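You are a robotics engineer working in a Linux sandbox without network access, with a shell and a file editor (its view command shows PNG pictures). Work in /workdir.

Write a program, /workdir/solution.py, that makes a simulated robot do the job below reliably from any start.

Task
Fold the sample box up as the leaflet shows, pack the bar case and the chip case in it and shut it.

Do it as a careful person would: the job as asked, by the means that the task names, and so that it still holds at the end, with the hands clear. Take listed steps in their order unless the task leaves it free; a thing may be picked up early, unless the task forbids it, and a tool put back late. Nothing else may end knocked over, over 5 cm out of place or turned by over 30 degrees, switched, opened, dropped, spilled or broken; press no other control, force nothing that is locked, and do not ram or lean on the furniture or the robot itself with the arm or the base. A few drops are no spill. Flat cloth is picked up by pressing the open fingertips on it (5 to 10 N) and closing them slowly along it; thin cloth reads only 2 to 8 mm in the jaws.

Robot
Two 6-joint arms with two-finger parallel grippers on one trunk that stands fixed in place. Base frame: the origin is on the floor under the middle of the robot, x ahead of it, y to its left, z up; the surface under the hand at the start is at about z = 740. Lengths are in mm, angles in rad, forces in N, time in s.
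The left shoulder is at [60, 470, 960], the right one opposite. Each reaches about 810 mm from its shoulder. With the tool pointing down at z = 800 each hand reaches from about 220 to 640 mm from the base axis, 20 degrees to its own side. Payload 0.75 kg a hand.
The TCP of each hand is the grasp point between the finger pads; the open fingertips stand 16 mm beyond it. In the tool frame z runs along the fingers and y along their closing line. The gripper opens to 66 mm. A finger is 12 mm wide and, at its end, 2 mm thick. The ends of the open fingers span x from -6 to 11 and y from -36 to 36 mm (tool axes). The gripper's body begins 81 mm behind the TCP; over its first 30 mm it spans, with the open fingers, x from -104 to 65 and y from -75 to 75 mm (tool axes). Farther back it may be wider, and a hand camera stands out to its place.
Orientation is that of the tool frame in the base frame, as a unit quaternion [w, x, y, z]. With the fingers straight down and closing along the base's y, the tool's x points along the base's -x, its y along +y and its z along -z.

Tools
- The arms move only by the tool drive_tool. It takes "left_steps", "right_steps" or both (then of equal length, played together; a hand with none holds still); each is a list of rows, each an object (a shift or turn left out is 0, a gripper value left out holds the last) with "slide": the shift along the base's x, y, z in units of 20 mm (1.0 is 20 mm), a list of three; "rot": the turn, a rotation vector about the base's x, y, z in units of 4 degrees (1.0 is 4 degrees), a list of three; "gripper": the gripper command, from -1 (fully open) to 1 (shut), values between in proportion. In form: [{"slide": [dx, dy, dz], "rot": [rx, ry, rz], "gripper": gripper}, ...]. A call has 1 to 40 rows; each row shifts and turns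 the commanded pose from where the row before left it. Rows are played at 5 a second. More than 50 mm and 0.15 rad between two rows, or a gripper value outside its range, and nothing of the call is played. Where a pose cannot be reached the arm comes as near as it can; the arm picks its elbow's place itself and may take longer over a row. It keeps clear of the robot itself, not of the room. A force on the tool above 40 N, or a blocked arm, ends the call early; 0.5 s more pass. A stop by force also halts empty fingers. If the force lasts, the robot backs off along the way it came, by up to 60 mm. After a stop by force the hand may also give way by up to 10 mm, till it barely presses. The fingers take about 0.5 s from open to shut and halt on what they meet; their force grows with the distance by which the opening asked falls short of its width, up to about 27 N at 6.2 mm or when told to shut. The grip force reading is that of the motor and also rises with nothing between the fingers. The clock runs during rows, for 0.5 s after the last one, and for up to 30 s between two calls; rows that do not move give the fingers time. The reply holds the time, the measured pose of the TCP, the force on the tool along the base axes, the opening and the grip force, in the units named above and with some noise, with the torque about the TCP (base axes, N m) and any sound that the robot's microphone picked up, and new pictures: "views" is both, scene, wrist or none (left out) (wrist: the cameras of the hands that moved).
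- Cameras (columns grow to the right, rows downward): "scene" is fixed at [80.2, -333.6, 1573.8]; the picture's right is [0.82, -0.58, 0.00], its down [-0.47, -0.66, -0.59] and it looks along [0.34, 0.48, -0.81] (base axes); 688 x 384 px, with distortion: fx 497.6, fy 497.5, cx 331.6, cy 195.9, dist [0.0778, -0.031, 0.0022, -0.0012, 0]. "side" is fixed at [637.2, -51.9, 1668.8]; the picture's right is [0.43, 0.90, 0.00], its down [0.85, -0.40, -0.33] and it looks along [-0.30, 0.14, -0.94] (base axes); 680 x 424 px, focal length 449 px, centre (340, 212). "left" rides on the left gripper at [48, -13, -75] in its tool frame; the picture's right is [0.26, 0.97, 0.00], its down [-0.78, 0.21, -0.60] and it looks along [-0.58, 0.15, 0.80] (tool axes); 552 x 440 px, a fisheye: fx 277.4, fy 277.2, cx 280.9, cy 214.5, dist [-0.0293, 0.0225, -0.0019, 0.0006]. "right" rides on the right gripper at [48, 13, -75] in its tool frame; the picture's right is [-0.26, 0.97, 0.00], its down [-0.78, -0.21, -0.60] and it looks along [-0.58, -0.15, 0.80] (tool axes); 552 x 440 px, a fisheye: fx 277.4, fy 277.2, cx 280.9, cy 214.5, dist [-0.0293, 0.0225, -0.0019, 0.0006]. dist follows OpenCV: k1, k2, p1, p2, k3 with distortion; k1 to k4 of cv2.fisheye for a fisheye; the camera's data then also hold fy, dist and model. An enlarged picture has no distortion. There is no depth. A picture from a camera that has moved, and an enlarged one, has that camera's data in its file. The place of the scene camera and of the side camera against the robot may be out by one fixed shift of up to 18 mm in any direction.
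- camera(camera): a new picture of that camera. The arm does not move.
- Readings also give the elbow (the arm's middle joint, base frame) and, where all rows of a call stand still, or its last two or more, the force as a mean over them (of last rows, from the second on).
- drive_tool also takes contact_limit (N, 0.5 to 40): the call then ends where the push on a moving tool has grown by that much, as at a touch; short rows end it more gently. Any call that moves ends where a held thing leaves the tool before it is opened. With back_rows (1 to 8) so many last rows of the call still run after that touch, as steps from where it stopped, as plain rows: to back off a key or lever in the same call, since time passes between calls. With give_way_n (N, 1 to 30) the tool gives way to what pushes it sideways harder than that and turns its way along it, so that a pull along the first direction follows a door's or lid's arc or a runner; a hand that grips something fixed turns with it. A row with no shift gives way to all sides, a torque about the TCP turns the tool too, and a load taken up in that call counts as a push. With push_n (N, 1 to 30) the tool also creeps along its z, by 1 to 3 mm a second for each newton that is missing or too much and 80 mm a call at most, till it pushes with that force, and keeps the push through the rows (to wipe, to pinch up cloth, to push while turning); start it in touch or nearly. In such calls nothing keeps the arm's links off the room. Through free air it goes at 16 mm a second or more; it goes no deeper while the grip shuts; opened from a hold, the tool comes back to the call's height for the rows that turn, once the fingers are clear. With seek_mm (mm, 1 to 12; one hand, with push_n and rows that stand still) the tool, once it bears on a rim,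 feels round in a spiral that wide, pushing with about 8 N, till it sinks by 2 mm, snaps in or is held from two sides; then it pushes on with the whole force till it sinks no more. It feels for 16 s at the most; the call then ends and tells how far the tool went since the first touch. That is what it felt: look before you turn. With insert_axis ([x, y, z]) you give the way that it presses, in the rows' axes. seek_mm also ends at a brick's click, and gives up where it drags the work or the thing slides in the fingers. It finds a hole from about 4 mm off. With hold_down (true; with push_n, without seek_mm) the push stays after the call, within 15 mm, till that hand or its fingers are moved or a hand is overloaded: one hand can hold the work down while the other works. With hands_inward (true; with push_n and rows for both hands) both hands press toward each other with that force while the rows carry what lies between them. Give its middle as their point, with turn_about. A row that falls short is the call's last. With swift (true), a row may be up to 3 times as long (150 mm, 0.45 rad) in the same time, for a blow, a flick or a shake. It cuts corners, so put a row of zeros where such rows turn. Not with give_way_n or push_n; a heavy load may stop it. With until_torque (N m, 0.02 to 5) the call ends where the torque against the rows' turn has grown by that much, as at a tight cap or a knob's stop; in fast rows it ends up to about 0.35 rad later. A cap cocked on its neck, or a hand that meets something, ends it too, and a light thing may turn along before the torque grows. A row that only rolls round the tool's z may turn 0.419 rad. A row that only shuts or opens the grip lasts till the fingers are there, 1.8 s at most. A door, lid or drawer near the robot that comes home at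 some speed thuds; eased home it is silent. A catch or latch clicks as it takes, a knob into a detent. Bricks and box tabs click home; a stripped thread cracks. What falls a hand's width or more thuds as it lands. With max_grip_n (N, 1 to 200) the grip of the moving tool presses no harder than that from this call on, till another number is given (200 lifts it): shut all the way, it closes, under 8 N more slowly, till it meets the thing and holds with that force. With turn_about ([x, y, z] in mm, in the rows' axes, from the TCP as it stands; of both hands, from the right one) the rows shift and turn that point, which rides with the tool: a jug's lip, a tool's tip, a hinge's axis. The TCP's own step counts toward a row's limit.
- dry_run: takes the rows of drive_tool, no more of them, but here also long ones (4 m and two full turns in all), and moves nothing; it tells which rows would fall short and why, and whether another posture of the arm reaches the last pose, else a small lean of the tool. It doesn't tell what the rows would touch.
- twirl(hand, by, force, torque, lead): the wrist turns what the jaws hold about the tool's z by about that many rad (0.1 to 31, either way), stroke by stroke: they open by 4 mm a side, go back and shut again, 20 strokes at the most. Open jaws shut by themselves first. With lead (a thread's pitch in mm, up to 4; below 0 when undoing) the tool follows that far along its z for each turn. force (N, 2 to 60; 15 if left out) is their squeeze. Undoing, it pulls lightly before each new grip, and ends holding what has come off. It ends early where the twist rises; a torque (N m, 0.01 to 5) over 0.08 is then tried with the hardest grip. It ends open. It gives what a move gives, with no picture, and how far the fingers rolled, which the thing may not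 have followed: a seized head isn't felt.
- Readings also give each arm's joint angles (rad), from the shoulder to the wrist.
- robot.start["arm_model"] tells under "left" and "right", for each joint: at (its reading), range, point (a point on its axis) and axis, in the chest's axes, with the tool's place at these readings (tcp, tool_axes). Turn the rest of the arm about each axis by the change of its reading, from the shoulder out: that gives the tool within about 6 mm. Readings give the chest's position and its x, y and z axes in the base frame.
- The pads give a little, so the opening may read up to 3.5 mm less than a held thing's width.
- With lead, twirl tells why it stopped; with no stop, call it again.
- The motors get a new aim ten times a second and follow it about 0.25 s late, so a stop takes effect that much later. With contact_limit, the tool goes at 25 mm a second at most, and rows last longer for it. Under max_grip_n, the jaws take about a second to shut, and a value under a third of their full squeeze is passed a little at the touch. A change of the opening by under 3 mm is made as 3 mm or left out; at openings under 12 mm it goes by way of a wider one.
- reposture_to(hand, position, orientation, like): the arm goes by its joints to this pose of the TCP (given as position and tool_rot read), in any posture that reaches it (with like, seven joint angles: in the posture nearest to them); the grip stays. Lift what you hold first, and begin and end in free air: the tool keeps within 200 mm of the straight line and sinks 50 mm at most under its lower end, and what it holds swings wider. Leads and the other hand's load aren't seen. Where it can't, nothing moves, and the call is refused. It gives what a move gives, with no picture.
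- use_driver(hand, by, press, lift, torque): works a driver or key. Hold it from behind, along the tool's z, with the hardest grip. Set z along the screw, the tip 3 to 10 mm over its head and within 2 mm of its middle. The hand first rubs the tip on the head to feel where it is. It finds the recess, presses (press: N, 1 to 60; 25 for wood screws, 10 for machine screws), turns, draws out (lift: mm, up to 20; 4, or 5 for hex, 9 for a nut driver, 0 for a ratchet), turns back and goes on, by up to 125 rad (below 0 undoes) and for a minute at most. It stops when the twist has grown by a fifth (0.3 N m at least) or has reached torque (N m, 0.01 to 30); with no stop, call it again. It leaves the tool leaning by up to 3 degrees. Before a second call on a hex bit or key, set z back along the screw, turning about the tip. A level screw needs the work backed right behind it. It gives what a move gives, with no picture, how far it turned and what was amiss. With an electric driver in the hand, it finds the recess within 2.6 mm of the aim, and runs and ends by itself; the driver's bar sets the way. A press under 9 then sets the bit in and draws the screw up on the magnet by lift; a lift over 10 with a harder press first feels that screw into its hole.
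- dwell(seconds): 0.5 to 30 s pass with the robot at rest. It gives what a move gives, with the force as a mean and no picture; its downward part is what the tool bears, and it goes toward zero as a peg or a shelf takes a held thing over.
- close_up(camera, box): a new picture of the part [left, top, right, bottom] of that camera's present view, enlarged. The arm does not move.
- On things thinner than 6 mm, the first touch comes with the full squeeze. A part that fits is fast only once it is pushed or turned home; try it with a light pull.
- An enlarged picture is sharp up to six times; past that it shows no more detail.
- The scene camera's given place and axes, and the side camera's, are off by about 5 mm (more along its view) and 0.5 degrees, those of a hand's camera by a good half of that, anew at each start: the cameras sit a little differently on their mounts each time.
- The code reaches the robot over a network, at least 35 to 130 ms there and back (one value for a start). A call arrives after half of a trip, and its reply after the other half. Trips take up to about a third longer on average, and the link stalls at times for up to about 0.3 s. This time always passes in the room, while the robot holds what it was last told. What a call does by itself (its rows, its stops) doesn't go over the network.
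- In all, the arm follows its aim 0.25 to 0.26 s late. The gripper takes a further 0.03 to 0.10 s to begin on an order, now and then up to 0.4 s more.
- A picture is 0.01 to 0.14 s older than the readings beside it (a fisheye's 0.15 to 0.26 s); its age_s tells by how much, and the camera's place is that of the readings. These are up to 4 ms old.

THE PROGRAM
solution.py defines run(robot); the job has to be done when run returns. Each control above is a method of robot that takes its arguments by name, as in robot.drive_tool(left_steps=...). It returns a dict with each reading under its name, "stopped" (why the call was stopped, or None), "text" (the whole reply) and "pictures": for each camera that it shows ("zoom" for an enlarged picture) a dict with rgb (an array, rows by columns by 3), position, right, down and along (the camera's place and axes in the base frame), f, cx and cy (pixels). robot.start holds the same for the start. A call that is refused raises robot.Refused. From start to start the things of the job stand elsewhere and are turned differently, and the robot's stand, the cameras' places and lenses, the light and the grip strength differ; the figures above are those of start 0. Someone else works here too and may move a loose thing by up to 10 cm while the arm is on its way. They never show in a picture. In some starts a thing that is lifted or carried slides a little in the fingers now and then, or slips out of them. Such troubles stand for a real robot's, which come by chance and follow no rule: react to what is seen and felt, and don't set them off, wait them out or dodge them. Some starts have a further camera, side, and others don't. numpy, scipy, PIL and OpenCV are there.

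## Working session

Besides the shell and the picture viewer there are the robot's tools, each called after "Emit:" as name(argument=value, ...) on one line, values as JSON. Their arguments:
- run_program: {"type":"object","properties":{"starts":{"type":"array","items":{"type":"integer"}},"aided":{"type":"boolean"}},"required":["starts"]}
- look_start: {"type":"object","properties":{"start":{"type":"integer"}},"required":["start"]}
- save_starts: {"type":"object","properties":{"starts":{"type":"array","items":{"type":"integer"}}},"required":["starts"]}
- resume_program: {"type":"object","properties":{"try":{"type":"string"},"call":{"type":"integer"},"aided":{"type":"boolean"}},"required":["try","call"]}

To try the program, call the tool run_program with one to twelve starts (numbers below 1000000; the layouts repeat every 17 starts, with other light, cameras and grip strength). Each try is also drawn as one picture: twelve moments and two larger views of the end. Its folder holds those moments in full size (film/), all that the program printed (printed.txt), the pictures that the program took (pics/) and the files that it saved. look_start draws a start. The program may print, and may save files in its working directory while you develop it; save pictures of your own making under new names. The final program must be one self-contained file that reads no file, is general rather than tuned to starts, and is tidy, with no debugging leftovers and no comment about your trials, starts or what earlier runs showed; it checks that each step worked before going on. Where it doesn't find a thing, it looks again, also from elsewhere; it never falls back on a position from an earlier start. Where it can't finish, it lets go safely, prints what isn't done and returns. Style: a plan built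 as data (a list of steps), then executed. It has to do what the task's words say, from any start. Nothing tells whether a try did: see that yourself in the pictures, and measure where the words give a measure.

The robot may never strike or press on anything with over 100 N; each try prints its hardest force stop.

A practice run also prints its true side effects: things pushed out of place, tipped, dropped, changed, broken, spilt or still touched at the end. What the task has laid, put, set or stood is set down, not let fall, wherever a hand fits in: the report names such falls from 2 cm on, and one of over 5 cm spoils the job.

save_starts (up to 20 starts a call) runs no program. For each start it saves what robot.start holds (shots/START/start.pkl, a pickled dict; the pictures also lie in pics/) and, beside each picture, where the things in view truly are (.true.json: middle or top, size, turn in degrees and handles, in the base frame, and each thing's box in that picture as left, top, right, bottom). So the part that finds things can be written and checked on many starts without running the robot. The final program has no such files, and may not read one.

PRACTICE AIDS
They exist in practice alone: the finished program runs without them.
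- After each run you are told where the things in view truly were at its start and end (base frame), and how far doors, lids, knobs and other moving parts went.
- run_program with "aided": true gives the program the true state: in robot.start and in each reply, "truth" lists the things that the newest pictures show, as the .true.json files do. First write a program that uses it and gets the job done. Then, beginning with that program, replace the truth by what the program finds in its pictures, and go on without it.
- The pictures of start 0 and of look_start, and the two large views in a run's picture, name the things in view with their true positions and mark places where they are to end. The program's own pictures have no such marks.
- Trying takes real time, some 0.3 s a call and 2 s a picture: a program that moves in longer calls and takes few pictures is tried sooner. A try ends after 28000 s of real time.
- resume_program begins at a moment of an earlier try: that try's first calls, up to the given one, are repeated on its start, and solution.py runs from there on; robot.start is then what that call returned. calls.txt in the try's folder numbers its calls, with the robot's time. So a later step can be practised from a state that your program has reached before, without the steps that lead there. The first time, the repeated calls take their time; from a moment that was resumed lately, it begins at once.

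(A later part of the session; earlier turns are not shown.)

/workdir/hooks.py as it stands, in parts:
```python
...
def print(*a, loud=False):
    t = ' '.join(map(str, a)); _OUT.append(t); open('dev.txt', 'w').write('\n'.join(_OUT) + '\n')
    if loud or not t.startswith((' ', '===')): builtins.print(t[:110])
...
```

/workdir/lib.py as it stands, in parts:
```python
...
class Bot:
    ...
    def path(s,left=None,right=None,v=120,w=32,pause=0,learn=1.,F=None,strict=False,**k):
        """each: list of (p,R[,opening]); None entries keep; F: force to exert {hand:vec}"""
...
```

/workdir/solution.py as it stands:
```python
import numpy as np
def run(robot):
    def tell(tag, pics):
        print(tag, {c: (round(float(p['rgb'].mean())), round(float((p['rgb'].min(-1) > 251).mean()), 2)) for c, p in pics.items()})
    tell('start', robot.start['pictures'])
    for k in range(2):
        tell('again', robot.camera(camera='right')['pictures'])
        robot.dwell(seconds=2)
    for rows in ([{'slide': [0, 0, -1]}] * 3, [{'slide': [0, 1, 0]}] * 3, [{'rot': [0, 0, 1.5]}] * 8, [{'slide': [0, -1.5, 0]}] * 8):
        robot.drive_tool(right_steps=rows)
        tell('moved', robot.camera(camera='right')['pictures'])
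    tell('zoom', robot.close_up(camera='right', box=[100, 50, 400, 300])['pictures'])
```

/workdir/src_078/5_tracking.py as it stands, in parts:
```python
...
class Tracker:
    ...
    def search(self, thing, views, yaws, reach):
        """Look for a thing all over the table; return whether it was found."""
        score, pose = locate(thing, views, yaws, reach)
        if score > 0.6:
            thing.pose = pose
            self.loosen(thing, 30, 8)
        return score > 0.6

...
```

```bash
cd /workdir; sed -n 1,360p src/6_job.py
```

```text
# ---------------------------------------------------------------- the job

U, V, Z = np.eye(3)
SIGN = {'far': 1, 'near': -1, 'back': 1, 'front': -1}
STATIONS = [((330, 300, 215), -60), ((300, 230, 240), 70), ((330, 130, 240), 0), ((400, 200, 240), -130)]
SIDINGS = [Frame((350, -370, 90)), Frame((505, -370, 90))]

Hold = namedtuple('Hold', 'role point lean force opening heading twist', defaults=[56, 90, 0])
ON_FRONT_WALL = Hold('front', (0, -120, 1), 28, 18)
ON_BACK_WALL = Hold('back', (0, 100, 1), 28, 18)
BY_FAR_SIDE = Hold('back', (72, 20, 41), 30, 16, 44)
IN_BASE = Hold('front', (0, 0, 1), 22, 18)
OVER_INNER_WALL = Hold('front', (0, -48, 61), 55, 16)
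ON_WALL_TOP = Hold('front', (0, -52.5, 61), 62, 14)


def toward(angle):
    """The direction of a panel behind the base that has turned up by an angle."""
    return vec(0, cos(angle), sin(angle))


def on_lid(wall, lid, along, off=0):
    """A point along the lid from its hinge, and off it to the outside."""
    return vec(0, 56.5, 1.5) + 58.1 * toward(wall) + along * toward(wall + lid) + off * toward(wall + lid - 90)


class Job:
    def __init__(self, robot):
        self.rig = Rig(robot)
        self.box = sample_box()
        self.cases = {'bar case': case('bar case', 95, 50, BLUE), 'chip case': case('chip case', 80, 52, RED)}
        self.tracker = Tracker(self.rig, [self.box, *self.cases.values()])
        self.holding, self.attempt, self.packed = None, 0, False

    def hand(self, role):
        return self.rig.hands['left' if SIGN[role] == self.box.mirror else 'right']

    # ------------------------------------------------------------ looking

    def look(self, hand, thing, *creases, wide=False):
        """Bring a thing's pose up to date from where a hand is, searching the named creases widely."""
        view = self.tracker.view(hand.side)
        self.tracker.loosen(thing, *((25, 8) if wide else (4, 1.5)))
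        other_guesses = []
        for crease in creases:
            thing.angles[crease], runner_up = scan(thing, view, crease)
            thing.doubts[crease] = 8.0
            other_guesses.append({crease: runner_up})
        agrees = self.tracker.update(thing, hand.side, view, wide, other_guesses)
        thing.doubts.update(dict.fromkeys(creases, 3.0))
        if not agrees:
            raise Trouble(f'the {thing.name} is not as it was')

    def expect(self, hand, crease, angle, least, most=130):
        """Check that a crease has come to rest near an angle."""
        self.box.angles[crease] = angle
        self.look(hand, self.box, crease)
        if not least <= self.box.angles[crease] <= most:
            raise Trouble(f'the {crease} stands at {self.box.angles[crease]:.0f} degrees')

    def expect_card(self, hand, panel):
        if not 0.8 < hand.width < 4:
            raise Trouble(f'the {panel} is not in the jaws')

    def find(self, things, yaws):
        """Search for things with every camera, if need be with the hands elsewhere."""
        for station in STATIONS:
            self.clear_hands(station)
            views = [self.tracker.view(camera) for camera in self.tracker.whites]
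            things = [thing for thing in things if not self.tracker.search(thing, views, yaws, 520)]
            if not things:
                return
        raise Trouble(f'the {things[0].name} is nowhere to be seen')

    def study(self, hand, stations, wide=False):
        """Learn a hand's errors from pictures of the flat blank in different postures."""
        good = 0
        for place, heading, lean in stations:
            hand.travel(hand.own.at(place, rot_x(-lean) @ rot_z(heading) @ DOWN, 66))
            view = self.tracker.view(hand.side)
            self.tracker.eyes[hand.side].refine(view)
            good += self.tracker.update(self.box, hand.side, view, wide and not good)
        self.withdraw(hand)
        if good < 2:
            raise Trouble(f'the {hand.side} hand does not see the blank clearly')

    def survey(self):
        self.box.mirror = 1
        self.find([self.box], range(-180, 180, 6))
        yaw = self.box.pose[2]
        if abs(yaw) > 90:
            self.box.mirror, self.box.pose[2] = -1, yaw - 180 * np.sign(yaw)
        for hand in self.rig.hands.values():
            self.study(hand, [((330, 200, 220), -50, 0), ((330, 70, 200), 0, 15), ((360, 80, 220), 50, 0)], wide=True)
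        self.find(self.cases.values(), range(0, 180, 8))

    def calibrate(self):
        for hand in self.rig.hands.values():
            self.study(hand, [((370, 170, 150), -90, 15), ((330, 60, 130), -20, 40), ((370, 0, 150), 60, 25),
                              ((370, 90, 120), 0, 0), ((420, 60, 150), -130, 10)])

    # ------------------------------------------------------------ coming and going

    def rise(self, hand):
        hand.rise(max(130, self.box.extent()[2] + 35) if hand is self.hand('back') else 130)

    def withdraw(self, hand, station=STATIONS[0]):
        place, heading = station
        pose = hand.own.at(place, rot_z(heading) @ DOWN, 66)
        if norm(pose.in_room()[0] - hand.aim()[0]) > 15:
            self.rise(hand)
            hand.travel(pose)

    def clear_hands(self, station=STATIONS[0]):
        self.release()
        for hand in self.rig.hands.values():
            self.withdraw(hand, station)

    def approach(self, hand, pose, height=60):
        """Come down to a pose, with a last look from above it."""
        hand.travel(pose.shifted(0, 0, height))
        self.look(hand, pose.frame)
        hand.go(pose, rest=1)
        hand.settle()

    def holding_pose(self, hold):
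        s = SIGN[hold.role]
        axes = rot_z(hold.twist) @ rot_x(-s * hold.lean) @ rot_z(hold.heading * s) @ DOWN
        return self.box.at(hold.point + 5 * axes[:, 0] * np.sign(axes[2, 0]), axes, hold.opening)

    def press(self, hold):
        hand, pose = self.hand(hold.role), self.holding_pose(hold)
        self.approach(hand, pose if hold == BY_FAR_SIDE else pose.shifted(0, 0, 5), 45)
        self.holding = hold
        if hold == BY_FAR_SIDE:
            hand.jaws(0)
            self.expect_card(hand, 'far side')
        hand.work(pose.opened(None), push=-hold.force * Z, rest=2)

    def release(self):
        """Lift the holding hand clear before it moves aside, so that it does not drag the box."""
        if self.holding:
            hold, self.holding = self.holding, None
            hand = self.hand(hold.role)
            hand.work(hand.here().shifted(0, 0, 1 if hold == BY_FAR_SIDE else 8), rest=1)
            if hold == BY_FAR_SIDE:
                hand.jaws(24, rest=2)
            hand.rise(130)

    def hold(self, hold):
        """Have one hand keep the box down at the workplace."""
        if hold == self.holding:
            return
        same_hand = hold and self.holding and hold.role == self.holding.role
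        self.release()
        if hold:
            if not same_hand:
                self.centre()
            self.press(hold)

    def slide(self, place):
        """Draw the box along the table under pressing fingertips, a little too far, as they slip on it."""
        roles = ['front'] if self.box.angles['back wall'] > 15 else ['front', 'back']
        holds = [Hold(role, (0, 5, 2), lean, 10, 12, twist=-self.box.mirror * self.box.pose[2])
                 for role in roles for lean in (10, 20, 32)]
        hold = max(holds, key=lambda h: min(self.hand(h.role).ease(self.holding_pose(h)), 0.3) - h.lean / 500)
        hand, way = self.hand(hold.role), place - self.box.pose[:2]
        self.press(hold)
        hand.work(hand.here().shifted(*1.12 * way + 3 * unit(way), 0), push=-hold.force * Z, speed=50, rest=1)
        self.box.pose[:2] = place

    def tow(self, place):
        """Grip the front wall from above and draw the box along by it, as cases cover its floor."""
        hand, pose = self.hand('front'), self.box.at((0, -53, 50), rot_x(4) @ DOWN, 30)
        self.approach(hand, pose)
        hand.jaws(0)
        if not 6 < hand.width < 14:
            raise Trouble('the front wall is not in the jaws')
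        self.box.pose = vec(*place, 0)
        hand.work(pose.opened(None), push=-2 * Z, speed=40, rest=1)
        hand.jaws(30, rest=2)
        hand.rise(130)

    def straighten(self):
        """Pin the base with one hand while the other pushes the blank's farther end round by its edge."""
        twist = -self.box.mirror * self.box.pose[2]
        role, other, edge = ('back', 'front', vec(61, 238, 0)) if twist > 0 else ('front', 'back', vec(70, -150, 0))
        hand, axes = self.hand(role), rot_z(twist) @ rot_x(-12 * SIGN[role]) @ rot_z(90 * SIGN[role]) @ DOWN
        start = self.box.at(edge + 10 * U, axes, 0)
        arc = [self.box.at(rot_z(turn) @ edge, axes) for turn in np.linspace(0, twist + np.sign(twist), 6)]
        self.press(Hold(other, (0, 0, 2), 25, 8, 12, twist=twist))
        self.approach(hand, start.shifted(0, 0, 4))
        hand.work(start, *arc, push=-4 * Z, speed=50, rest=2)
        hand.work(arc[-1].shifted(2, 0, 12))
        self.box.pose[2] = 0
        self.withdraw(hand)

    def centre(self):
        """Bring the box to where both hands reach all of it, keeping it from swinging out to the leaflet.

        Till its near side is up, it has to lie far enough out for a hand to fit between it and the robot.
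        """
        x, slack, skew = (382, 7, 5) if self.box.angles['near side'] < 60 else (358, 14, 10)
        for turn in range(9):
            self.clear_hands()
            for hand in self.rig.hands.values():
                self.look(hand, self.box, wide=turn > 0)
            crooked = abs(self.box.pose[2]) > skew and self.box.angles['front wall'] < 15
            place = vec(np.clip(505 - self.box.extent()[0], 300, x) if crooked else x, 0)
            if (np.abs(place - self.box.pose[:2]) > (20 if crooked else slack, 15)).any():
                (self.tow if self.packed else self.slide)(place)
            elif crooked:
                self.straighten()
            else:
                return
        raise Trouble('the box does not come to the workplace')

    # ------------------------------------------------------------ folding

    def lift_edge(self, hand, crease, edge, outward, axes, span, force=14):
        """Pinch a flat panel between its free edge and a fingertip pressed down behind its crease, and roll it up."""
        def pinch(roll, opening, height=0):
            pivot = vec(*edge, CARD + height) - span * outward
            return self.box.at(pivot, about(np.cross(outward, Z), roll) @ axes, opening, -outward)

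        wide, push = min(66, span + 4), -force * Z - 4 * outward
        for tilt in (-1.8, -2.6, -1.2):
            if self.box.angles[crease] >= 6:
                return
            self.approach(hand, pinch(tilt, wide, 5))
            hand.work(pinch(tilt, wide), push=-force * Z, speed=30, rest=1)
            hand.work(pinch(tilt, span - 1.5).opened(span - 12), push=push, squeeze=12, rest=4)
            hand.work(*[pinch(roll, span - 2).opened(None) for roll in np.linspace(5, 30, 5)],
                      push=push, squeeze=12, rest=18)
            hand.work(pinch(30, 66, 2), rest=2)
            hand.work(pinch(10, 66, 10), pinch(5, 66, 45), rest=1)
            self.expect(hand, crease, 13, -5)
        self.expect(hand, crease, 13, 6)

    def fold_side(self, end):
        """Lift a side, get a fingertip under it and bend it far over, as it springs back by a third."""
        hand, crease, s = self.hand('back'), f'{end} side', SIGN[end]
        axes = rot_x(-15) @ rot_z(-90) @ DOWN

        def tip(u, z, lean):
            return self.box.at((s * u, 25, z), rot_y(s * lean) @ axes, 66, s * U)

        def behind(angle, lean):
            return tip(71.5 + 46 * cos(angle) + 1.5 * sin(angle), 1.5 + 46 * sin(angle) - 1.5 * cos(angle), lean)

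        self.lift_edge(hand, crease, (s * 129.5, 25), s * U, axes, 62.5)
        hand.travel(tip(135, 45 if self.box.angles[crease] < 30 else 80, 3))
        hand.go(tip(135, 3, 3), rest=1)
        arc = [behind(angle, lean) for angle, lean in ((45, 6), (60, 6), (80, 3), (100, 0), (120, 0), (139, 0))]
        hand.work(tip(124, 3, 4), tip(116, 18, 6), *arc, speed=60)
        hand.work(behind(150, -5), push=(10 + 3 * self.attempt) * vec(-s * sin(146), 0, cos(146)), speed=30, rest=1)
        self.rig.wait(10)
        hand.work(*arc[-2:0:-1], tip(100, 110, 0), speed=80, rest=1)
        for ear in ('back', 'front'):
            self.box.angles[f'{end} {ear} ear'], self.box.doubts[f'{end} {ear} ear'] = -8, 8.0
        self.expect(hand, crease, 87, 83)

    def fold_ear(self, end, role):
        """Grip an ear from above and swing it far round its crease."""
        hand, crease, s, e = self.hand(role), f'{end} {role} ear', SIGN[end], SIGN[role]

        def swung(angle, opening=None):
            side = self.box.angles[f'{end} side']
            up, inward = vec(s * cos(side), 0, sin(side)), vec(-s * sin(side), 0, cos(side))
            point = vec(s * 71.5, e * 53.3, 1.5) + 33 * up + 45 * (e * cos(angle) * V + sin(angle) * inward)
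            return self.box.at(point, rot_z(s * e * (angle - 90)) @ DOWN, opening)

        start = self.box.angles[crease]
        self.approach(hand, swung(start, 50), 65)
        hand.jaws(0)
        self.expect_card(hand, crease)
        hand.work(*[swung(angle) for angle in np.arange(153, start, -6.2)[::-1]])
        self.rig.wait(9)
        self.expect_card(hand, crease)
        hand.work(*[swung(angle) for angle in np.linspace(146, 92, 10)])
        hand.jaws(20, rest=1)
        hand.work(swung(92).shifted(0, 0, 80), rest=1)
        self.expect(hand, crease, 91, 84)

    def raise_front_wall(self):
        """Lift the inner wall's edge, get a fingertip under it and push the front wall up against the ears."""
        hand = self.hand('front')

        def tip(v, z, lean=35, opening=52):
            return self.box.at((50, v, z), rot_x(lean) @ DOWN, opening, -V)

        arc = [tip(-56.5 - 50 * cos(angle) - 1.5 * sin(angle), 1.5 + 50 * sin(angle) - 1.5 * cos(angle), lean)
               for angle, lean in ((55, 35), (75, 33), (93, 30))]
        if self.box.angles['front wall'] > 38:
            return
        self.lift_edge(hand, 'inner wall', (50, -180.3), -V, DOWN, 62.5)
        hand.travel(tip(-192, 50, 20, 60))
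        hand.go(tip(-188, 3), rest=1)
        hand.work(tip(-170, 3), tip(-160, 25), tip(-143, 48), tip(-110, 44), *arc, speed=45)
        self.rig.wait(6)
        hand.work(arc[1], arc[0], tip(-110, 50, 35, 60), tip(-150, 110, 35, 60), rest=1)
        self.expect(hand, 'front wall', 50, 38)

    def roll_in_inner_wall(self):
        """Push the inner wall over the ears and down; one that has sprung out again is already bent over."""
        hand = self.hand('front')

        def behind(wall, inner, lean, along=40, off=0):
            top = wall + np.clip(inner - wall - 22, 0, 95)
            point = (vec(-14, -56.5, 1.5) + 57.8 * toward(180 - wall) + 6.9 * toward(180 - top)
                     + along * toward(180 - inner) + (1.5 + off) * toward(270 - inner))
            return self.box.at(point, rot_x(lean) @ DOWN, 66 if inner < 170 else min(66, (point[1] + 60) / cos(lean)), V)

        if self.box.angles['front wall'] > 80:
            return
        self.rig.clicks = 0
        if self.box.angles['wall top'] + self.box.angles['inner wall'] < 70:
            hand.travel(behind(48, 58, 42, 70, 35))
            hand.go(behind(48, 58, 42, 48, 35), behind(48, 58, 42, 40, 12), rest=1)
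            over = [(52, 64, 42), (62, 80, 40), (75, 105, 40), (86, 130, 36, 44), (90, 155, 30, 46)]
        else:
            hand.travel(self.astride_front(50, 66).shifted(0, -57, 100))
            hand.go(self.astride_front(50, 66).shifted(0, -57, 15), rest=1)
            over = []
        self.box.angles.update({'wall top': 54, 'inner wall': 56})
        hand.work(*[behind(*stage) for stage in over], behind(90, 175, 25, 47), speed=50)
        hand.work(*[behind(90, angle, np.interp(angle, (175, 235), (25, 6)), 49) for angle in range(180, 251, 5)],
                  speed=25, rest=2)
        hand.work(self.astride_front(8, 22).opened(16), spin=10, rest=4)
        self.drive_in_tabs(hand)
        hand.work(self.box.at((-14, -130, 120), rot_x(15) @ DOWN, 66), rest=1)
        self.box.angles.update({'wall top': 80, 'inner wall': 100})
        self.box.doubts.update({'wall top': 3.0, 'inner wall': 3.0})
        self.expect(hand, 'front wall', 90, 80)

    def astride_front(self, lean, opening):
        return self.box.at((-14, -58, 13), rot_x(lean) @ DOWN, opening, -V)

    def drive_in_tabs(self, hand):
        """Rock the inner wall against the front wall in a pinch, and bear down once its tabs are over their slots."""
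        for _ in range(5):
            hand.work(self.astride_front(16, hand.width).opened(0), spin=10, rest=3)
            hand.work(self.astride_front(-4, 10).opened(None), spin=20, rest=2)
            if hand.width < 10.5:
                break
        else:
            raise Trouble('the tabs stick on the base')
        hand.work(self.astride_front(-1, 9).opened(None).shifted(0, 0, -3), push=-26 * Z, squeeze=17, rest=4)
        hand.work(self.astride_front(-1, 9).opened(None), squeeze=17)
        hand.jaws(hand.width + 20, rest=2)
        hand.rise(100)

    def seat_tabs(self):
        """Press on the wall's top, so that the tabs go fully home."""
        if self.attempt and self.rig.clicks < 2:
            hand = self.hand('front')
            self.hold(BY_FAR_SIDE)
            self.approach(hand, self.astride_front(0, 30).shifted(0, -10, 0), 80)
            hand.work(self.astride_front(8, 16), rest=1)
            self.drive_in_tabs(hand)
```

```bash
cd /workdir; sed -n 360,700p src/6_job.py; cat build.py
```

```text
            self.drive_in_tabs(hand)
        self.centre()
        self.press(Hold('front', (0, -49, 61), 35, 18))
        self.release()
        if self.rig.clicks < 2:
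            raise Trouble('the tabs have not clicked home')
        self.box.angles.update({'wall top': 85, 'inner wall': 95})

    def on_flap(self, wall, lid, flap, opening=None, along=18):
        turn = wall + lid + flap
        return self.box.at(on_lid(wall, lid, 102.8) + along * toward(turn), rot_x(turn - 90) @ DOWN, opening)

    def lead_flap(self, hand, *stages):
        """Lead the gripped flap through stages of the back wall's, the lid's and its own angle."""
        hand.work(*[self.on_flap(*angles) for a, b in zip(stages, stages[1:])
                    for angles in np.linspace(a, b, int(np.abs(np.subtract(a, b)).max() / 7) + 2)[1:]], speed=70)

    def chain(self):
        return [self.box.angles[crease] for crease in ('back wall', 'lid', 'flap')]

    def see_profile(self, *creases):
        """Take the back hand round to where it sees back wall, lid and flap from the side."""
        hand = self.hand('back')
        self.rise(hand)
        hand.travel(self.box.at((-110, 130, 205), rot_z(-10) @ DOWN, 66))
        self.look(hand, self.box, *creases)
        return hand

    def raise_back_wall(self):
        """Lift the flap, grip it and draw lid and back wall up by it."""
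        hand = self.hand('back')

        def tip(v, z):
            return self.box.at((0, v, z), rot_x(-46) @ DOWN, 40, V)

        if self.box.angles['back wall'] < 15:
            self.lift_edge(hand, 'flap', (0, 267.5), V, DOWN, 58, force=10)
            hand.travel(tip(282, 40))
            hand.go(tip(277, 4), rest=1)
            stages = [(0, 14, 30), (3, 30, 25), (40, 28, 10), (70, 12, 5), (95, 0, 0)]
            hand.work(tip(258, 3), self.on_flap(*stages[0], 40), speed=40)
        else:
            stages = [self.chain(), (70, 12, 5), (95, 0, 0)]
            self.reach_flap(hand)
        hand.jaws(0)
        self.expect_card(hand, 'flap')
        self.lead_flap(hand, *stages)
        self.rig.wait(8)
        self.expect_card(hand, 'flap')
        self.lead_flap(hand, (95, 0, 0), (58, 8, 5))
        hand.jaws(40, rest=2)
        hand.work(self.on_flap(58, 8, 5, 40, 80))
        self.box.angles.update({'lid': 7, 'flap': 5})
        self.box.doubts.update({'lid': 3.0, 'flap': 3.0})
        self.box.angles['back wall'] = 44
        self.expect(self.see_profile(), 'back wall', 44, 33)

    def fold_wing(self, end):
        """Twist a wing up in the grip, then pinch it flat against the lid, as it springs back far."""
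        hand, crease, s = self.see_profile('back wall', 'lid'), f'{end} wing', SIGN[end]
        wall, lid, _ = self.chain()
        along, inward = toward(wall + lid), toward(wall + lid + 90)

        def gripped(angle, opening=None, back=0):
            point = on_lid(wall, lid, 66 + back) + s * (66.7 + 40 * cos(angle)) * U + 40 * sin(angle) * inward
            return self.box.at(point, tool_axes(-along, s * sin(angle) * U - cos(angle) * inward), opening)

        def between(wing, rest, back=0):
            middle, across = np.array([wing + rest, wing - rest]) @ np.array([s * U, inward]) / 2
            return self.box.at(on_lid(wall, lid, 70 + back) + middle, tool_axes(-along, -across), min(66, 2 * norm(across)))

        def pinched(angle, off=0, back=0):
            wing = vec(66.7 + 37 * cos(angle) + 3 * sin(angle), 37 * sin(angle) - 3 * cos(angle) - off)
            rest = vec(np.interp(angle, (45, 90, 120, 160), (60, 52, 44, 34)),
                       np.interp(angle, (45, 90, 120, 145), (-18, -12, -5, -1.5)) - off)
            return between(wing, rest, back)

        start = self.box.angles[crease]
        if start < 55:
            hand.travel(gripped(start, 60, 100))
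            hand.go(gripped(start, 60), rest=1)
            hand.jaws(0)
            self.expect_card(hand, crease)
            hand.work(*[gripped(angle) for angle in np.arange(118, start, -6)[::-1]])
            self.rig.wait(3)
            self.expect_card(hand, crease)
            hand.work(*[gripped(angle) for angle in np.linspace(112, 66, 9)])
            hand.jaws(30, rest=1)
            hand.work(gripped(66, 30, 100))
            self.box.angles[crease], self.box.doubts[crease] = 66, 5.0
        hand.travel(pinched(45, 45, 90))
        hand.work(pinched(45, 45), pinched(45))
        hand.work(*[pinched(angle) for angle in range(52, 158, 7)], rest=2)
        self.rig.wait(8 + 4 * self.attempt)
        hand.work(*[between(vec(36, 57), vec(36, -8), back) for back in (0, 95)], rest=1)
        self.expect(hand, crease, 92, 85)

    def reach_flap(self, hand):
        hand.travel(self.on_flap(*self.chain(), 60, 80))
        hand.go(self.on_flap(*self.chain(), 60), rest=1)

    def fold_flap(self):
        """Bend the flap square, but no farther: it is its spring against the inner wall that keeps the lid shut."""
        hand = self.see_profile('back wall')
        self.reach_flap(hand)
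        hand.jaws(0)
        self.expect_card(hand, 'flap')
        self.lead_flap(hand, self.chain(), (36, 6, 97))
        self.rig.wait(7)
        self.lead_flap(hand, (36, 6, 97), (42, 7, 55))
        hand.jaws(40, rest=2)
        hand.work(self.on_flap(42, 7, 55, 40, 70))
        self.box.angles['flap'] = 54
        self.expect(self.see_profile('back wall'), 'flap', 54, 42)

    # ------------------------------------------------------------ the cases

    def grip_pose(self, frame, heading, lean):
        return frame.at((0, 0, 6), rot_z(heading) @ rot_y(-lean) @ DOWN, 66 if frame.level == TABLE else 59)

    def pick(self, thing, leans, floor=CARD):
        """Grip a case across its width; one that lies too far off is first drawn nearer by its top."""
        hand = self.rig.hands['right']
        if self.attempt:
            thing.level = TABLE
            self.find([thing], range(0, 180, 8))
            thing.level += floor * (norm((thing.pose - self.box.pose)[:2]) < 45)
        for _ in range(5):
            heading, lean = max(((heading, lean) for heading in (0, 180) for lean in leans),
                                key=lambda way: min(hand.ease(self.grip_pose(thing, *way)), 0.25) - way[1] / 500)
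            pose, before = self.grip_pose(thing, heading, lean), thing.pose.copy()
            if hand.ease(pose) < 0.05:
                self.draw_nearer(hand, thing)
                continue
            hand.travel(pose.shifted(0, 0, 75))
            self.look(hand, thing, wide=True)
            if norm(thing.pose - before) < 12:
                break
        else:
            raise Trouble(f'the {thing.name} is out of reach')
        hand.go(pose.shifted(0, 0, 18), rest=1)
        hand.settle()
        self.look(hand, thing)
        hand.work(pose, speed=60)
        hand.jaws(0, rest=4)
        if not 44 < hand.width < 56:
            raise Trouble(f'the {thing.name} is not in the jaws')
        hand.picked_at = pose.opened(None)
        return hand, lean

    def draw_nearer(self, hand, thing):
        way = unit(hand.arm.points[1][:2] - thing.pose[:2])
        heading = np.degrees(np.arctan2(-way[1], -way[0])) - thing.pose[2]

        def on_top(height, lean=32):
            return thing.at((0, 0, 15 + height), rot_z(heading) @ rot_y(-lean) @ DOWN, 30)

        hand.travel(on_top(75))
        self.look(hand, thing, wide=True)
        self.approach(hand, on_top(6), 25)
        hand.work(on_top(0), push=(0, 0, -8), rest=1)
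        thing.pose = thing.pose + np.r_[80 * way, 0]
        hand.work(on_top(0, 22), push=(0, 0, -8), speed=40, rest=2)
        hand.work(on_top(10, 22), on_top(75, 15), rest=1)
        self.look(hand, thing, wide=True)

    def put(self, hand, thing, *way):
        """Carry a case along a way, set it down at its end and go back."""
        *way, end = [pose.opened(None) for pose in way]
        hand.rise(way[0].tips[2], speed=70)
        for pose in way:
            hand.travel(pose, speed=120)
        hand.go(end.shifted(0, 0, 14), speed=60, rest=1)
        hand.work(end.shifted(0, 0, -1), speed=45, rest=1)
        if hand.width < 40:
            raise Trouble(f'the {thing.name} has slipped from the jaws')
        if hand.miss()[0][2] < -14:
            raise Trouble(f'the {thing.name} is caught on the way down')
        hand.picked_at = None
        hand.jaws(hand.width + 7, rest=2)
        hand.work(*way[:0:-1], way[0].shifted(0, 0, max(0, 100 - way[0].tips[2])), rest=1)

    def set_aside(self, name):
        thing = self.cases[name]
        other, = (c for c in self.cases.values() if c is not thing)
        siding = max(SIDINGS, key=lambda frame: norm(frame.pose[:2] - other.pose[:2]))
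        hand, lean = self.pick(thing, (0, 10, 20, 30))
        pose = self.grip_pose(siding, 0, lean)
        self.put(hand, thing, pose.shifted(0, 0, 28), pose)
        thing.pose = siding.pose.copy()
        self.look(hand, thing, wide=True)

    def pack(self, name, floor):
        """Lay a case lengthwise on the box's floor or on the other case."""
        thing = self.cases[name]
        self.centre()
        hand, _ = self.pick(thing, (0,), floor)
        pose = max((self.grip_pose(self.box, heading, 0).shifted(0, 3.5, floor) for heading in (0, 180)), key=hand.ease)
        over_the_lid = [pose.shifted(-35, 0, self.box.extent()[2] + 22 - floor)] if hand is self.hand('back') else []
        self.put(hand, thing, *over_the_lid, pose.shifted(0, 0, 78 - floor), pose)
        thing.pose, thing.level, self.packed = self.box.pose.copy(), TABLE + floor, True
        if locate(thing, [self.tracker.view(hand.side)], [thing.pose[2]], 12)[0] < 0.5:
            raise Trouble(f'the {name} does not lie in the box')

    # ------------------------------------------------------------ shutting

    def shut(self):
        """Raise the back wall and tip the lid over, tuck the flap in with the other hand, and press the lid down."""
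        hand, tucker = self.see_profile('back wall'), self.hand('front')

        def low(point):
            return self.box.at(point, rot_x(-55) @ DOWN, 0)

        def on(turn, along, lean, opening=0):
            return self.box.at(on_lid(90, turn - 90, along, 2), rot_x(-lean) @ DOWN, opening, Z - V)

        def astride(turn):
            """One finger on the lid and the other behind the back wall, which keeps the box from escaping."""
            return on(turn, 50, np.degrees(np.arccos((59 - on_lid(90, turn - 90, 50, 2)[1]) / 64)), 64)

        def behind_flap(turn, flap, along=37):
            point = on_lid(88, turn - 88, 102.8) + along * toward(turn + flap) + 3 * toward(turn + flap - 90)
            return self.box.at(point + 3 * V, rot_x(60) @ rot_z(-90) @ DOWN, 56)

        hand.travel(self.box.at((-60, 260, 190), rot_x(-25) @ DOWN, 0))
        hand.go(low((0, 230, 150)), low((0, 200, 44)), low((0, 150, 32)), rest=1)
        hand.work(*[low(vec(0, 56.5, 1.5) + 50 * toward(a) + 1.5 * toward(a - 90)) for a in np.linspace(35, 86, 7)], speed=50)
        hand.go(*[low(on_lid(88, turn - 88, along, 2.5)) for along, turn in ((5, 100), (30, 106), (76, 114))], speed=50)
        hand.go(on(122, 76, 52), on(130, 76, 43), on(137, 74, 32), speed=40, rest=1)
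        hand.work(on(138, 64, 32, 64), on(138, 50, 36, 64), astride(139), speed=40, push=-2 * Z, rest=2)
        held, self.holding = self.holding_pose(self.holding), None
        tucker.work(held.shifted(0, 0, 6), rest=1)
        tucker.work(held.shifted(0, -55, 16), held.shifted(0, -55, 115), held.shifted(0, 0, 110))
        tucker.go(behind_flap(140, 15), behind_flap(140, 30), speed=70, rest=1)
        tucker.work(*[behind_flap(140, flap) for flap in np.linspace(42, 110, 7)], speed=50, push=4 * V)
        stages = [(143, 111, 37), (147, 111, 36), (151, 109, 34), (155, 106, 30), (159, 102, 25)]
        self.rig.play({hand: hand.plan(*[astride(turn) for turn, _, _ in stages], push=(0, -3, -5)),
                       tucker: tucker.plan(*[behind_flap(*stage) for stage in stages], push=4 * V)})
        if hand.miss()[0][2] < -9:
            raise Trouble('the lid is caught on the way down')
        tucker.work(held.shifted(0, 0, 8), held.shifted(0, -50, 30))
        hand.work(astride(168), astride(175), astride(181), speed=30, push=-6 * Z, rest=2)
        self.rig.wait(8)
        hand.work(astride(181).shifted(0, 8, 10), speed=40)
        hand.rise(150)
        self.box.angles.update({'back wall': 89, 'lid': 92, 'flap': 88})
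        self.clear_hands()
        self.rig.wait(5)
        self.expect(self.see_profile('back wall', 'lid'), 'lid', 92, 85)
        self.clear_hands()

    # ------------------------------------------------------------ when a step fails

    def let_go(self):
        """Set down what is carried, ease both grips and draw the hands back."""
        self.holding = None
        for hand in self.rig.hands.values():
            if hand.picked_at and hand.width > 40:
                self.rise(hand)
                hand.travel(hand.picked_at.shifted(0, 0, 120), speed=120)
                hand.work(hand.picked_at, speed=45, rest=1)
            hand.picked_at = None
            hand.work(hand.here().shifted(0, 0, 2).opened(min(66, hand.width + 16)), rest=3)
            if hand.here().tips[2] < 170:
                hand.back_off(70)
        for hand in self.rig.hands.values():
            hand.rise(200)
            self.withdraw(hand)

    def take_stock(self, creases):
        """See afresh where the box is and how the creases of a failed step stand."""
        for wide in (False, True):
            try:
                for hand in self.rig.hands.values():
                    self.look(hand, self.box, *creases, wide=wide)
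                return
            except Trouble:
                self.find([self.box], self.box.pose[2] + np.arange(-48, 49, 6))
        raise Trouble('the box cannot be made out')


Step = namedtuple('Step', 'title hold action arguments creases', defaults=[(), ()])
PLAN = [
    Step('find the blank', None, Job.survey),
    *[Step(f'set the {name} aside', None, Job.set_aside, (name,)) for name in ('bar case', 'chip case')],
    Step('bring the blank between the hands', None, Job.centre),
    Step('learn the errors of both hands', None, Job.calibrate),
    Step('fold up the near side', ON_FRONT_WALL, Job.fold_side, ('near',), ['near side']),
    Step('draw the box nearer', None, Job.centre),
    Step('fold up the far side', ON_FRONT_WALL, Job.fold_side, ('far',), ['far side']),
    *[Step(f'fold in the {end} {role} ear', hold, Job.fold_ear, (end, role), [f'{end} {role} ear'])
      for role, hold, ends in (('back', ON_FRONT_WALL, ('near', 'far')), ('front', ON_BACK_WALL, ('far', 'near')))
      for end in ends],
    Step('raise the front wall', BY_FAR_SIDE, Job.raise_front_wall, (), ['front wall', 'inner wall']),
    Step('roll in the inner wall', BY_FAR_SIDE, Job.roll_in_inner_wall, (), ['front wall', 'wall top', 'inner wall']),
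    Step('seat the tabs', None, Job.seat_tabs),
    Step('raise the back wall', IN_BASE, Job.raise_back_wall, (), ['back wall', 'lid', 'flap']),
    *[Step(f'fold in the {end} wing', IN_BASE, Job.fold_wing, (end,), ['back wall', f'{end} wing']) for end in ('far', 'near')],
    Step('fold in the flap', OVER_INNER_WALL, Job.fold_flap, (), ['back wall', 'flap']),
    Step('pack the bar case', None, Job.pack, ('bar case', CARD)),
    Step('pack the chip case', None, Job.pack, ('chip case', CARD + 16)),
    Step('shut the box', ON_WALL_TOP, Job.shut, (), ['back wall', 'lid', 'flap'])]


def carry_out(job, step):
    """Try a step a few times, letting go and looking afresh in between; return whether it was done."""
    for job.attempt in range(5):
        try:
            if job.attempt:
                job.let_go()
                if step is not PLAN[0]:
                    job.take_stock(step.creases)
            job.hold(step.hold)
            step.action(job, *step.arguments)
            return True
        except Trouble as trouble:
            print(f'{step.title}: {trouble}')
    return False


def run(robot):
    job = Job(robot)
    for number, step in enumerate(PLAN):
        if not carry_out(job, step):
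            try:
                job.let_go()
            except Trouble as trouble:
                print(f'letting go: {trouble}')
            print('Not done:', '; '.join(step.title for step in PLAN[number:]))
            return
    print('The box is folded, packed and shut.')
import glob,sys
s=''.join(open(f).read() for f in sorted(glob.glob('/workdir/src/[1-9]_*.py')))
if sys.argv[1]!='final':
    o=dict(UPTO=99,VERBOSE=0,TRIES=5,TRACE="'lift_edge fold_side raise_front_wall press drag put pick fold_ear'.split()",PROBE="'shut roll_in_inner_wall'.split()"); o.update(a.split('=',1) for a in sys.argv[2:])
    s=s.replace('for job.attempt in range(5)','for job.attempt in range(TRIES)')+open('/workdir/hooks.py').read()+''.join(f'{k} = {v}\n' for k,v in o.items())
open('/workdir/solution.py','w').write(s)
```

```bash
cd /workdir; python3 build.py final; cat > sat.py <<'E'
import glob,numpy as np,cv2,os,re
rows=[]
seen={}
for d in glob.glob('shots/*')+glob.glob('runs/*'):
    m=re.search(r'(\d+)$',d)
    if not m: continue
    s=int(m[1])
    if s in seen: continue
    r={}
    for c in ('left','right','scene','side'):
        f=f'{d}/pics/000_{c}.png'
        if os.path.exists(f):
            im=cv2.imread(f); r[c]=((im.max(2)>=252).mean(),(im.min(2)>=252).mean(),np.percentile(im.mean(2),80))
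    if r: seen[s]=r
print(len(seen))
for c in ('left','right','scene','side'):
    l=sorted([(v[c],s) for s,v in seen.items() if c in v],reverse=True)
    print(c,len(l)); 
    for v,s in l[:7]: print('   ',s,np.round(v,2))
    l=sorted([(v[c][2],s) for s,v in seen.items() if c in v]); print('  darkest',[(round(a),s) for a,s in l[:6]], 'median',l[len(l)//2][0])
E
python3 sat.py; ls shots | wc -l; ls runs | grep 93; ls runs/079_start93 runs/079_start93/pics
```

```text
101
left 101
    16 [2.1000e-01 5.0000e-02 2.4467e+02]
    105 [1.9000e-01 1.2000e-01 2.4667e+02]
    54 [1.1000e-01 4.0000e-02 2.3467e+02]
    110 [4.0000e-02 0.0000e+00 2.2833e+02]
    81 [3.0000e-02 0.0000e+00 2.1567e+02]
    161 [3.0000e-02 0.0000e+00 2.2233e+02]
    96 [2.0000e-02 0.0000e+00 2.1933e+02]
  darkest [(133, 87), (138, 44), (146, 88), (146, 104), (149, 127), (157, 6)] median 186.33333333333334
right 101
    93 [  0.68   0.65 255.  ]
    49 [1.0000e-01 2.0000e-02 2.3033e+02]
    66 [7.00e-02 4.00e-02 2.29e+02]
    71 [1.0000e-02 0.0000e+00 1.9767e+02]
    91 [1.00e-02 0.00e+00 1.94e+02]
    35 [1.0000e-02 0.0000e+00 1.9667e+02]
    100 [  0.     0.   210.33]
  darkest [(100, 117), (114, 75), (117, 37), (117, 87), (120, 33), (124, 104)] median 167.0
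scene 101
    110 [1.6e-01 1.0e-01 2.4e+02]
    39 [1.1000e-01 0.0000e+00 2.1133e+02]
    105 [8.0000e-02 2.0000e-02 2.2767e+02]
    26 [4.0000e-02 0.0000e+00 2.1133e+02]
    9 [3.0000e-02 1.0000e-02 1.9267e+02]
    55 [1.0000e-02 0.0000e+00 2.0167e+02]
    32 [  0.     0.   208.67]
  darkest [(126, 15), (136, 75), (136, 71), (138, 16), (144, 4), (145, 42)] median 168.33333333333334
side 101
    38 [1.3000e-01 5.0000e-02 2.2833e+02]
    161 [9.0000e-02 2.0000e-02 2.1733e+02]
    110 [1.0000e-02 0.0000e+00 1.7433e+02]
    85 [1.0000e-02 0.0000e+00 2.0267e+02]
    96 [1.0000e-02 0.0000e+00 1.9533e+02]
    44 [  0.     0.   182.67]
    105 [  0.     0.   197.33]
  darkest [(118, 92), (134, 82), (141, 4), (142, 20), (143, 33), (144, 21)] median 167.66666666666666
37
079_start93
080_start93
runs/079_start93:
film
film.png
pics
printed.txt
solution.py

runs/079_start93/pics:
000_left.json
000_left.png
000_right.json
000_right.png
000_scene.json
000_scene.png
000_side.json
000_side.png
```

```bash
cd /workdir; ls runs/080_start93/pics; python3 - <<'E'
import cv2,numpy as np,glob
fs=sorted(glob.glob('runs/080_start93/pics/*.png'))
ims=[cv2.resize(cv2.imread(f),(552,440)) for f in fs][:9]
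for f,i in zip(fs,ims): print(f,np.percentile(i.reshape(-1,3),[20,50,80],axis=0).round().tolist())
while len(ims)%3: ims.append(ims[0]*0)
cv2.imwrite('a.png',np.vstack([np.hstack(ims[i:i+3]) for i in range(0,len(ims),3)]))
E
```

```text
000_left.json
000_left.png
000_right.json
000_right.png
000_scene.json
000_scene.png
000_side.json
000_side.png
001_right.json
001_right.png
003_right.json
003_right.png
007_right.json
007_right.png
009_right.json
009_right.png
012_right.json
012_right.png
014_right.json
014_right.png
015_zoom.json
015_zoom.png
runs/080_start93/pics/000_left.png [[36.0, 37.0, 35.0], [111.0, 139.0, 154.0], [208.0, 211.0, 201.0]]
runs/080_start93/pics/000_right.png [[159.0, 181.0, 201.0], [254.0, 255.0, 255.0], [255.0, 255.0, 255.0]]
runs/080_start93/pics/000_scene.png [[37.0, 49.0, 49.0], [70.0, 70.0, 67.0], [155.0, 162.0, 156.0]]
runs/080_start93/pics/000_side.png [[54.0, 54.0, 52.0], [88.0, 104.0, 107.0], [178.0, 181.0, 174.0]]
runs/080_start93/pics/001_right.png [[153.0, 175.0, 194.0], [254.0, 255.0, 255.0], [255.0, 255.0, 255.0]]
runs/080_start93/pics/003_right.png [[155.0, 177.0, 197.0], [254.0, 255.0, 255.0], [255.0, 255.0, 255.0]]
runs/080_start93/pics/007_right.png [[161.0, 181.0, 201.0], [254.0, 255.0, 255.0], [255.0, 255.0, 255.0]]
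runs/080_start93/pics/009_right.png [[182.0, 205.0, 228.0], [254.0, 255.0, 255.0], [255.0, 255.0, 255.0]]
runs/080_start93/pics/012_right.png [[146.0, 167.0, 190.0], [254.0, 255.0, 255.0], [255.0, 255.0, 255.0]]
```

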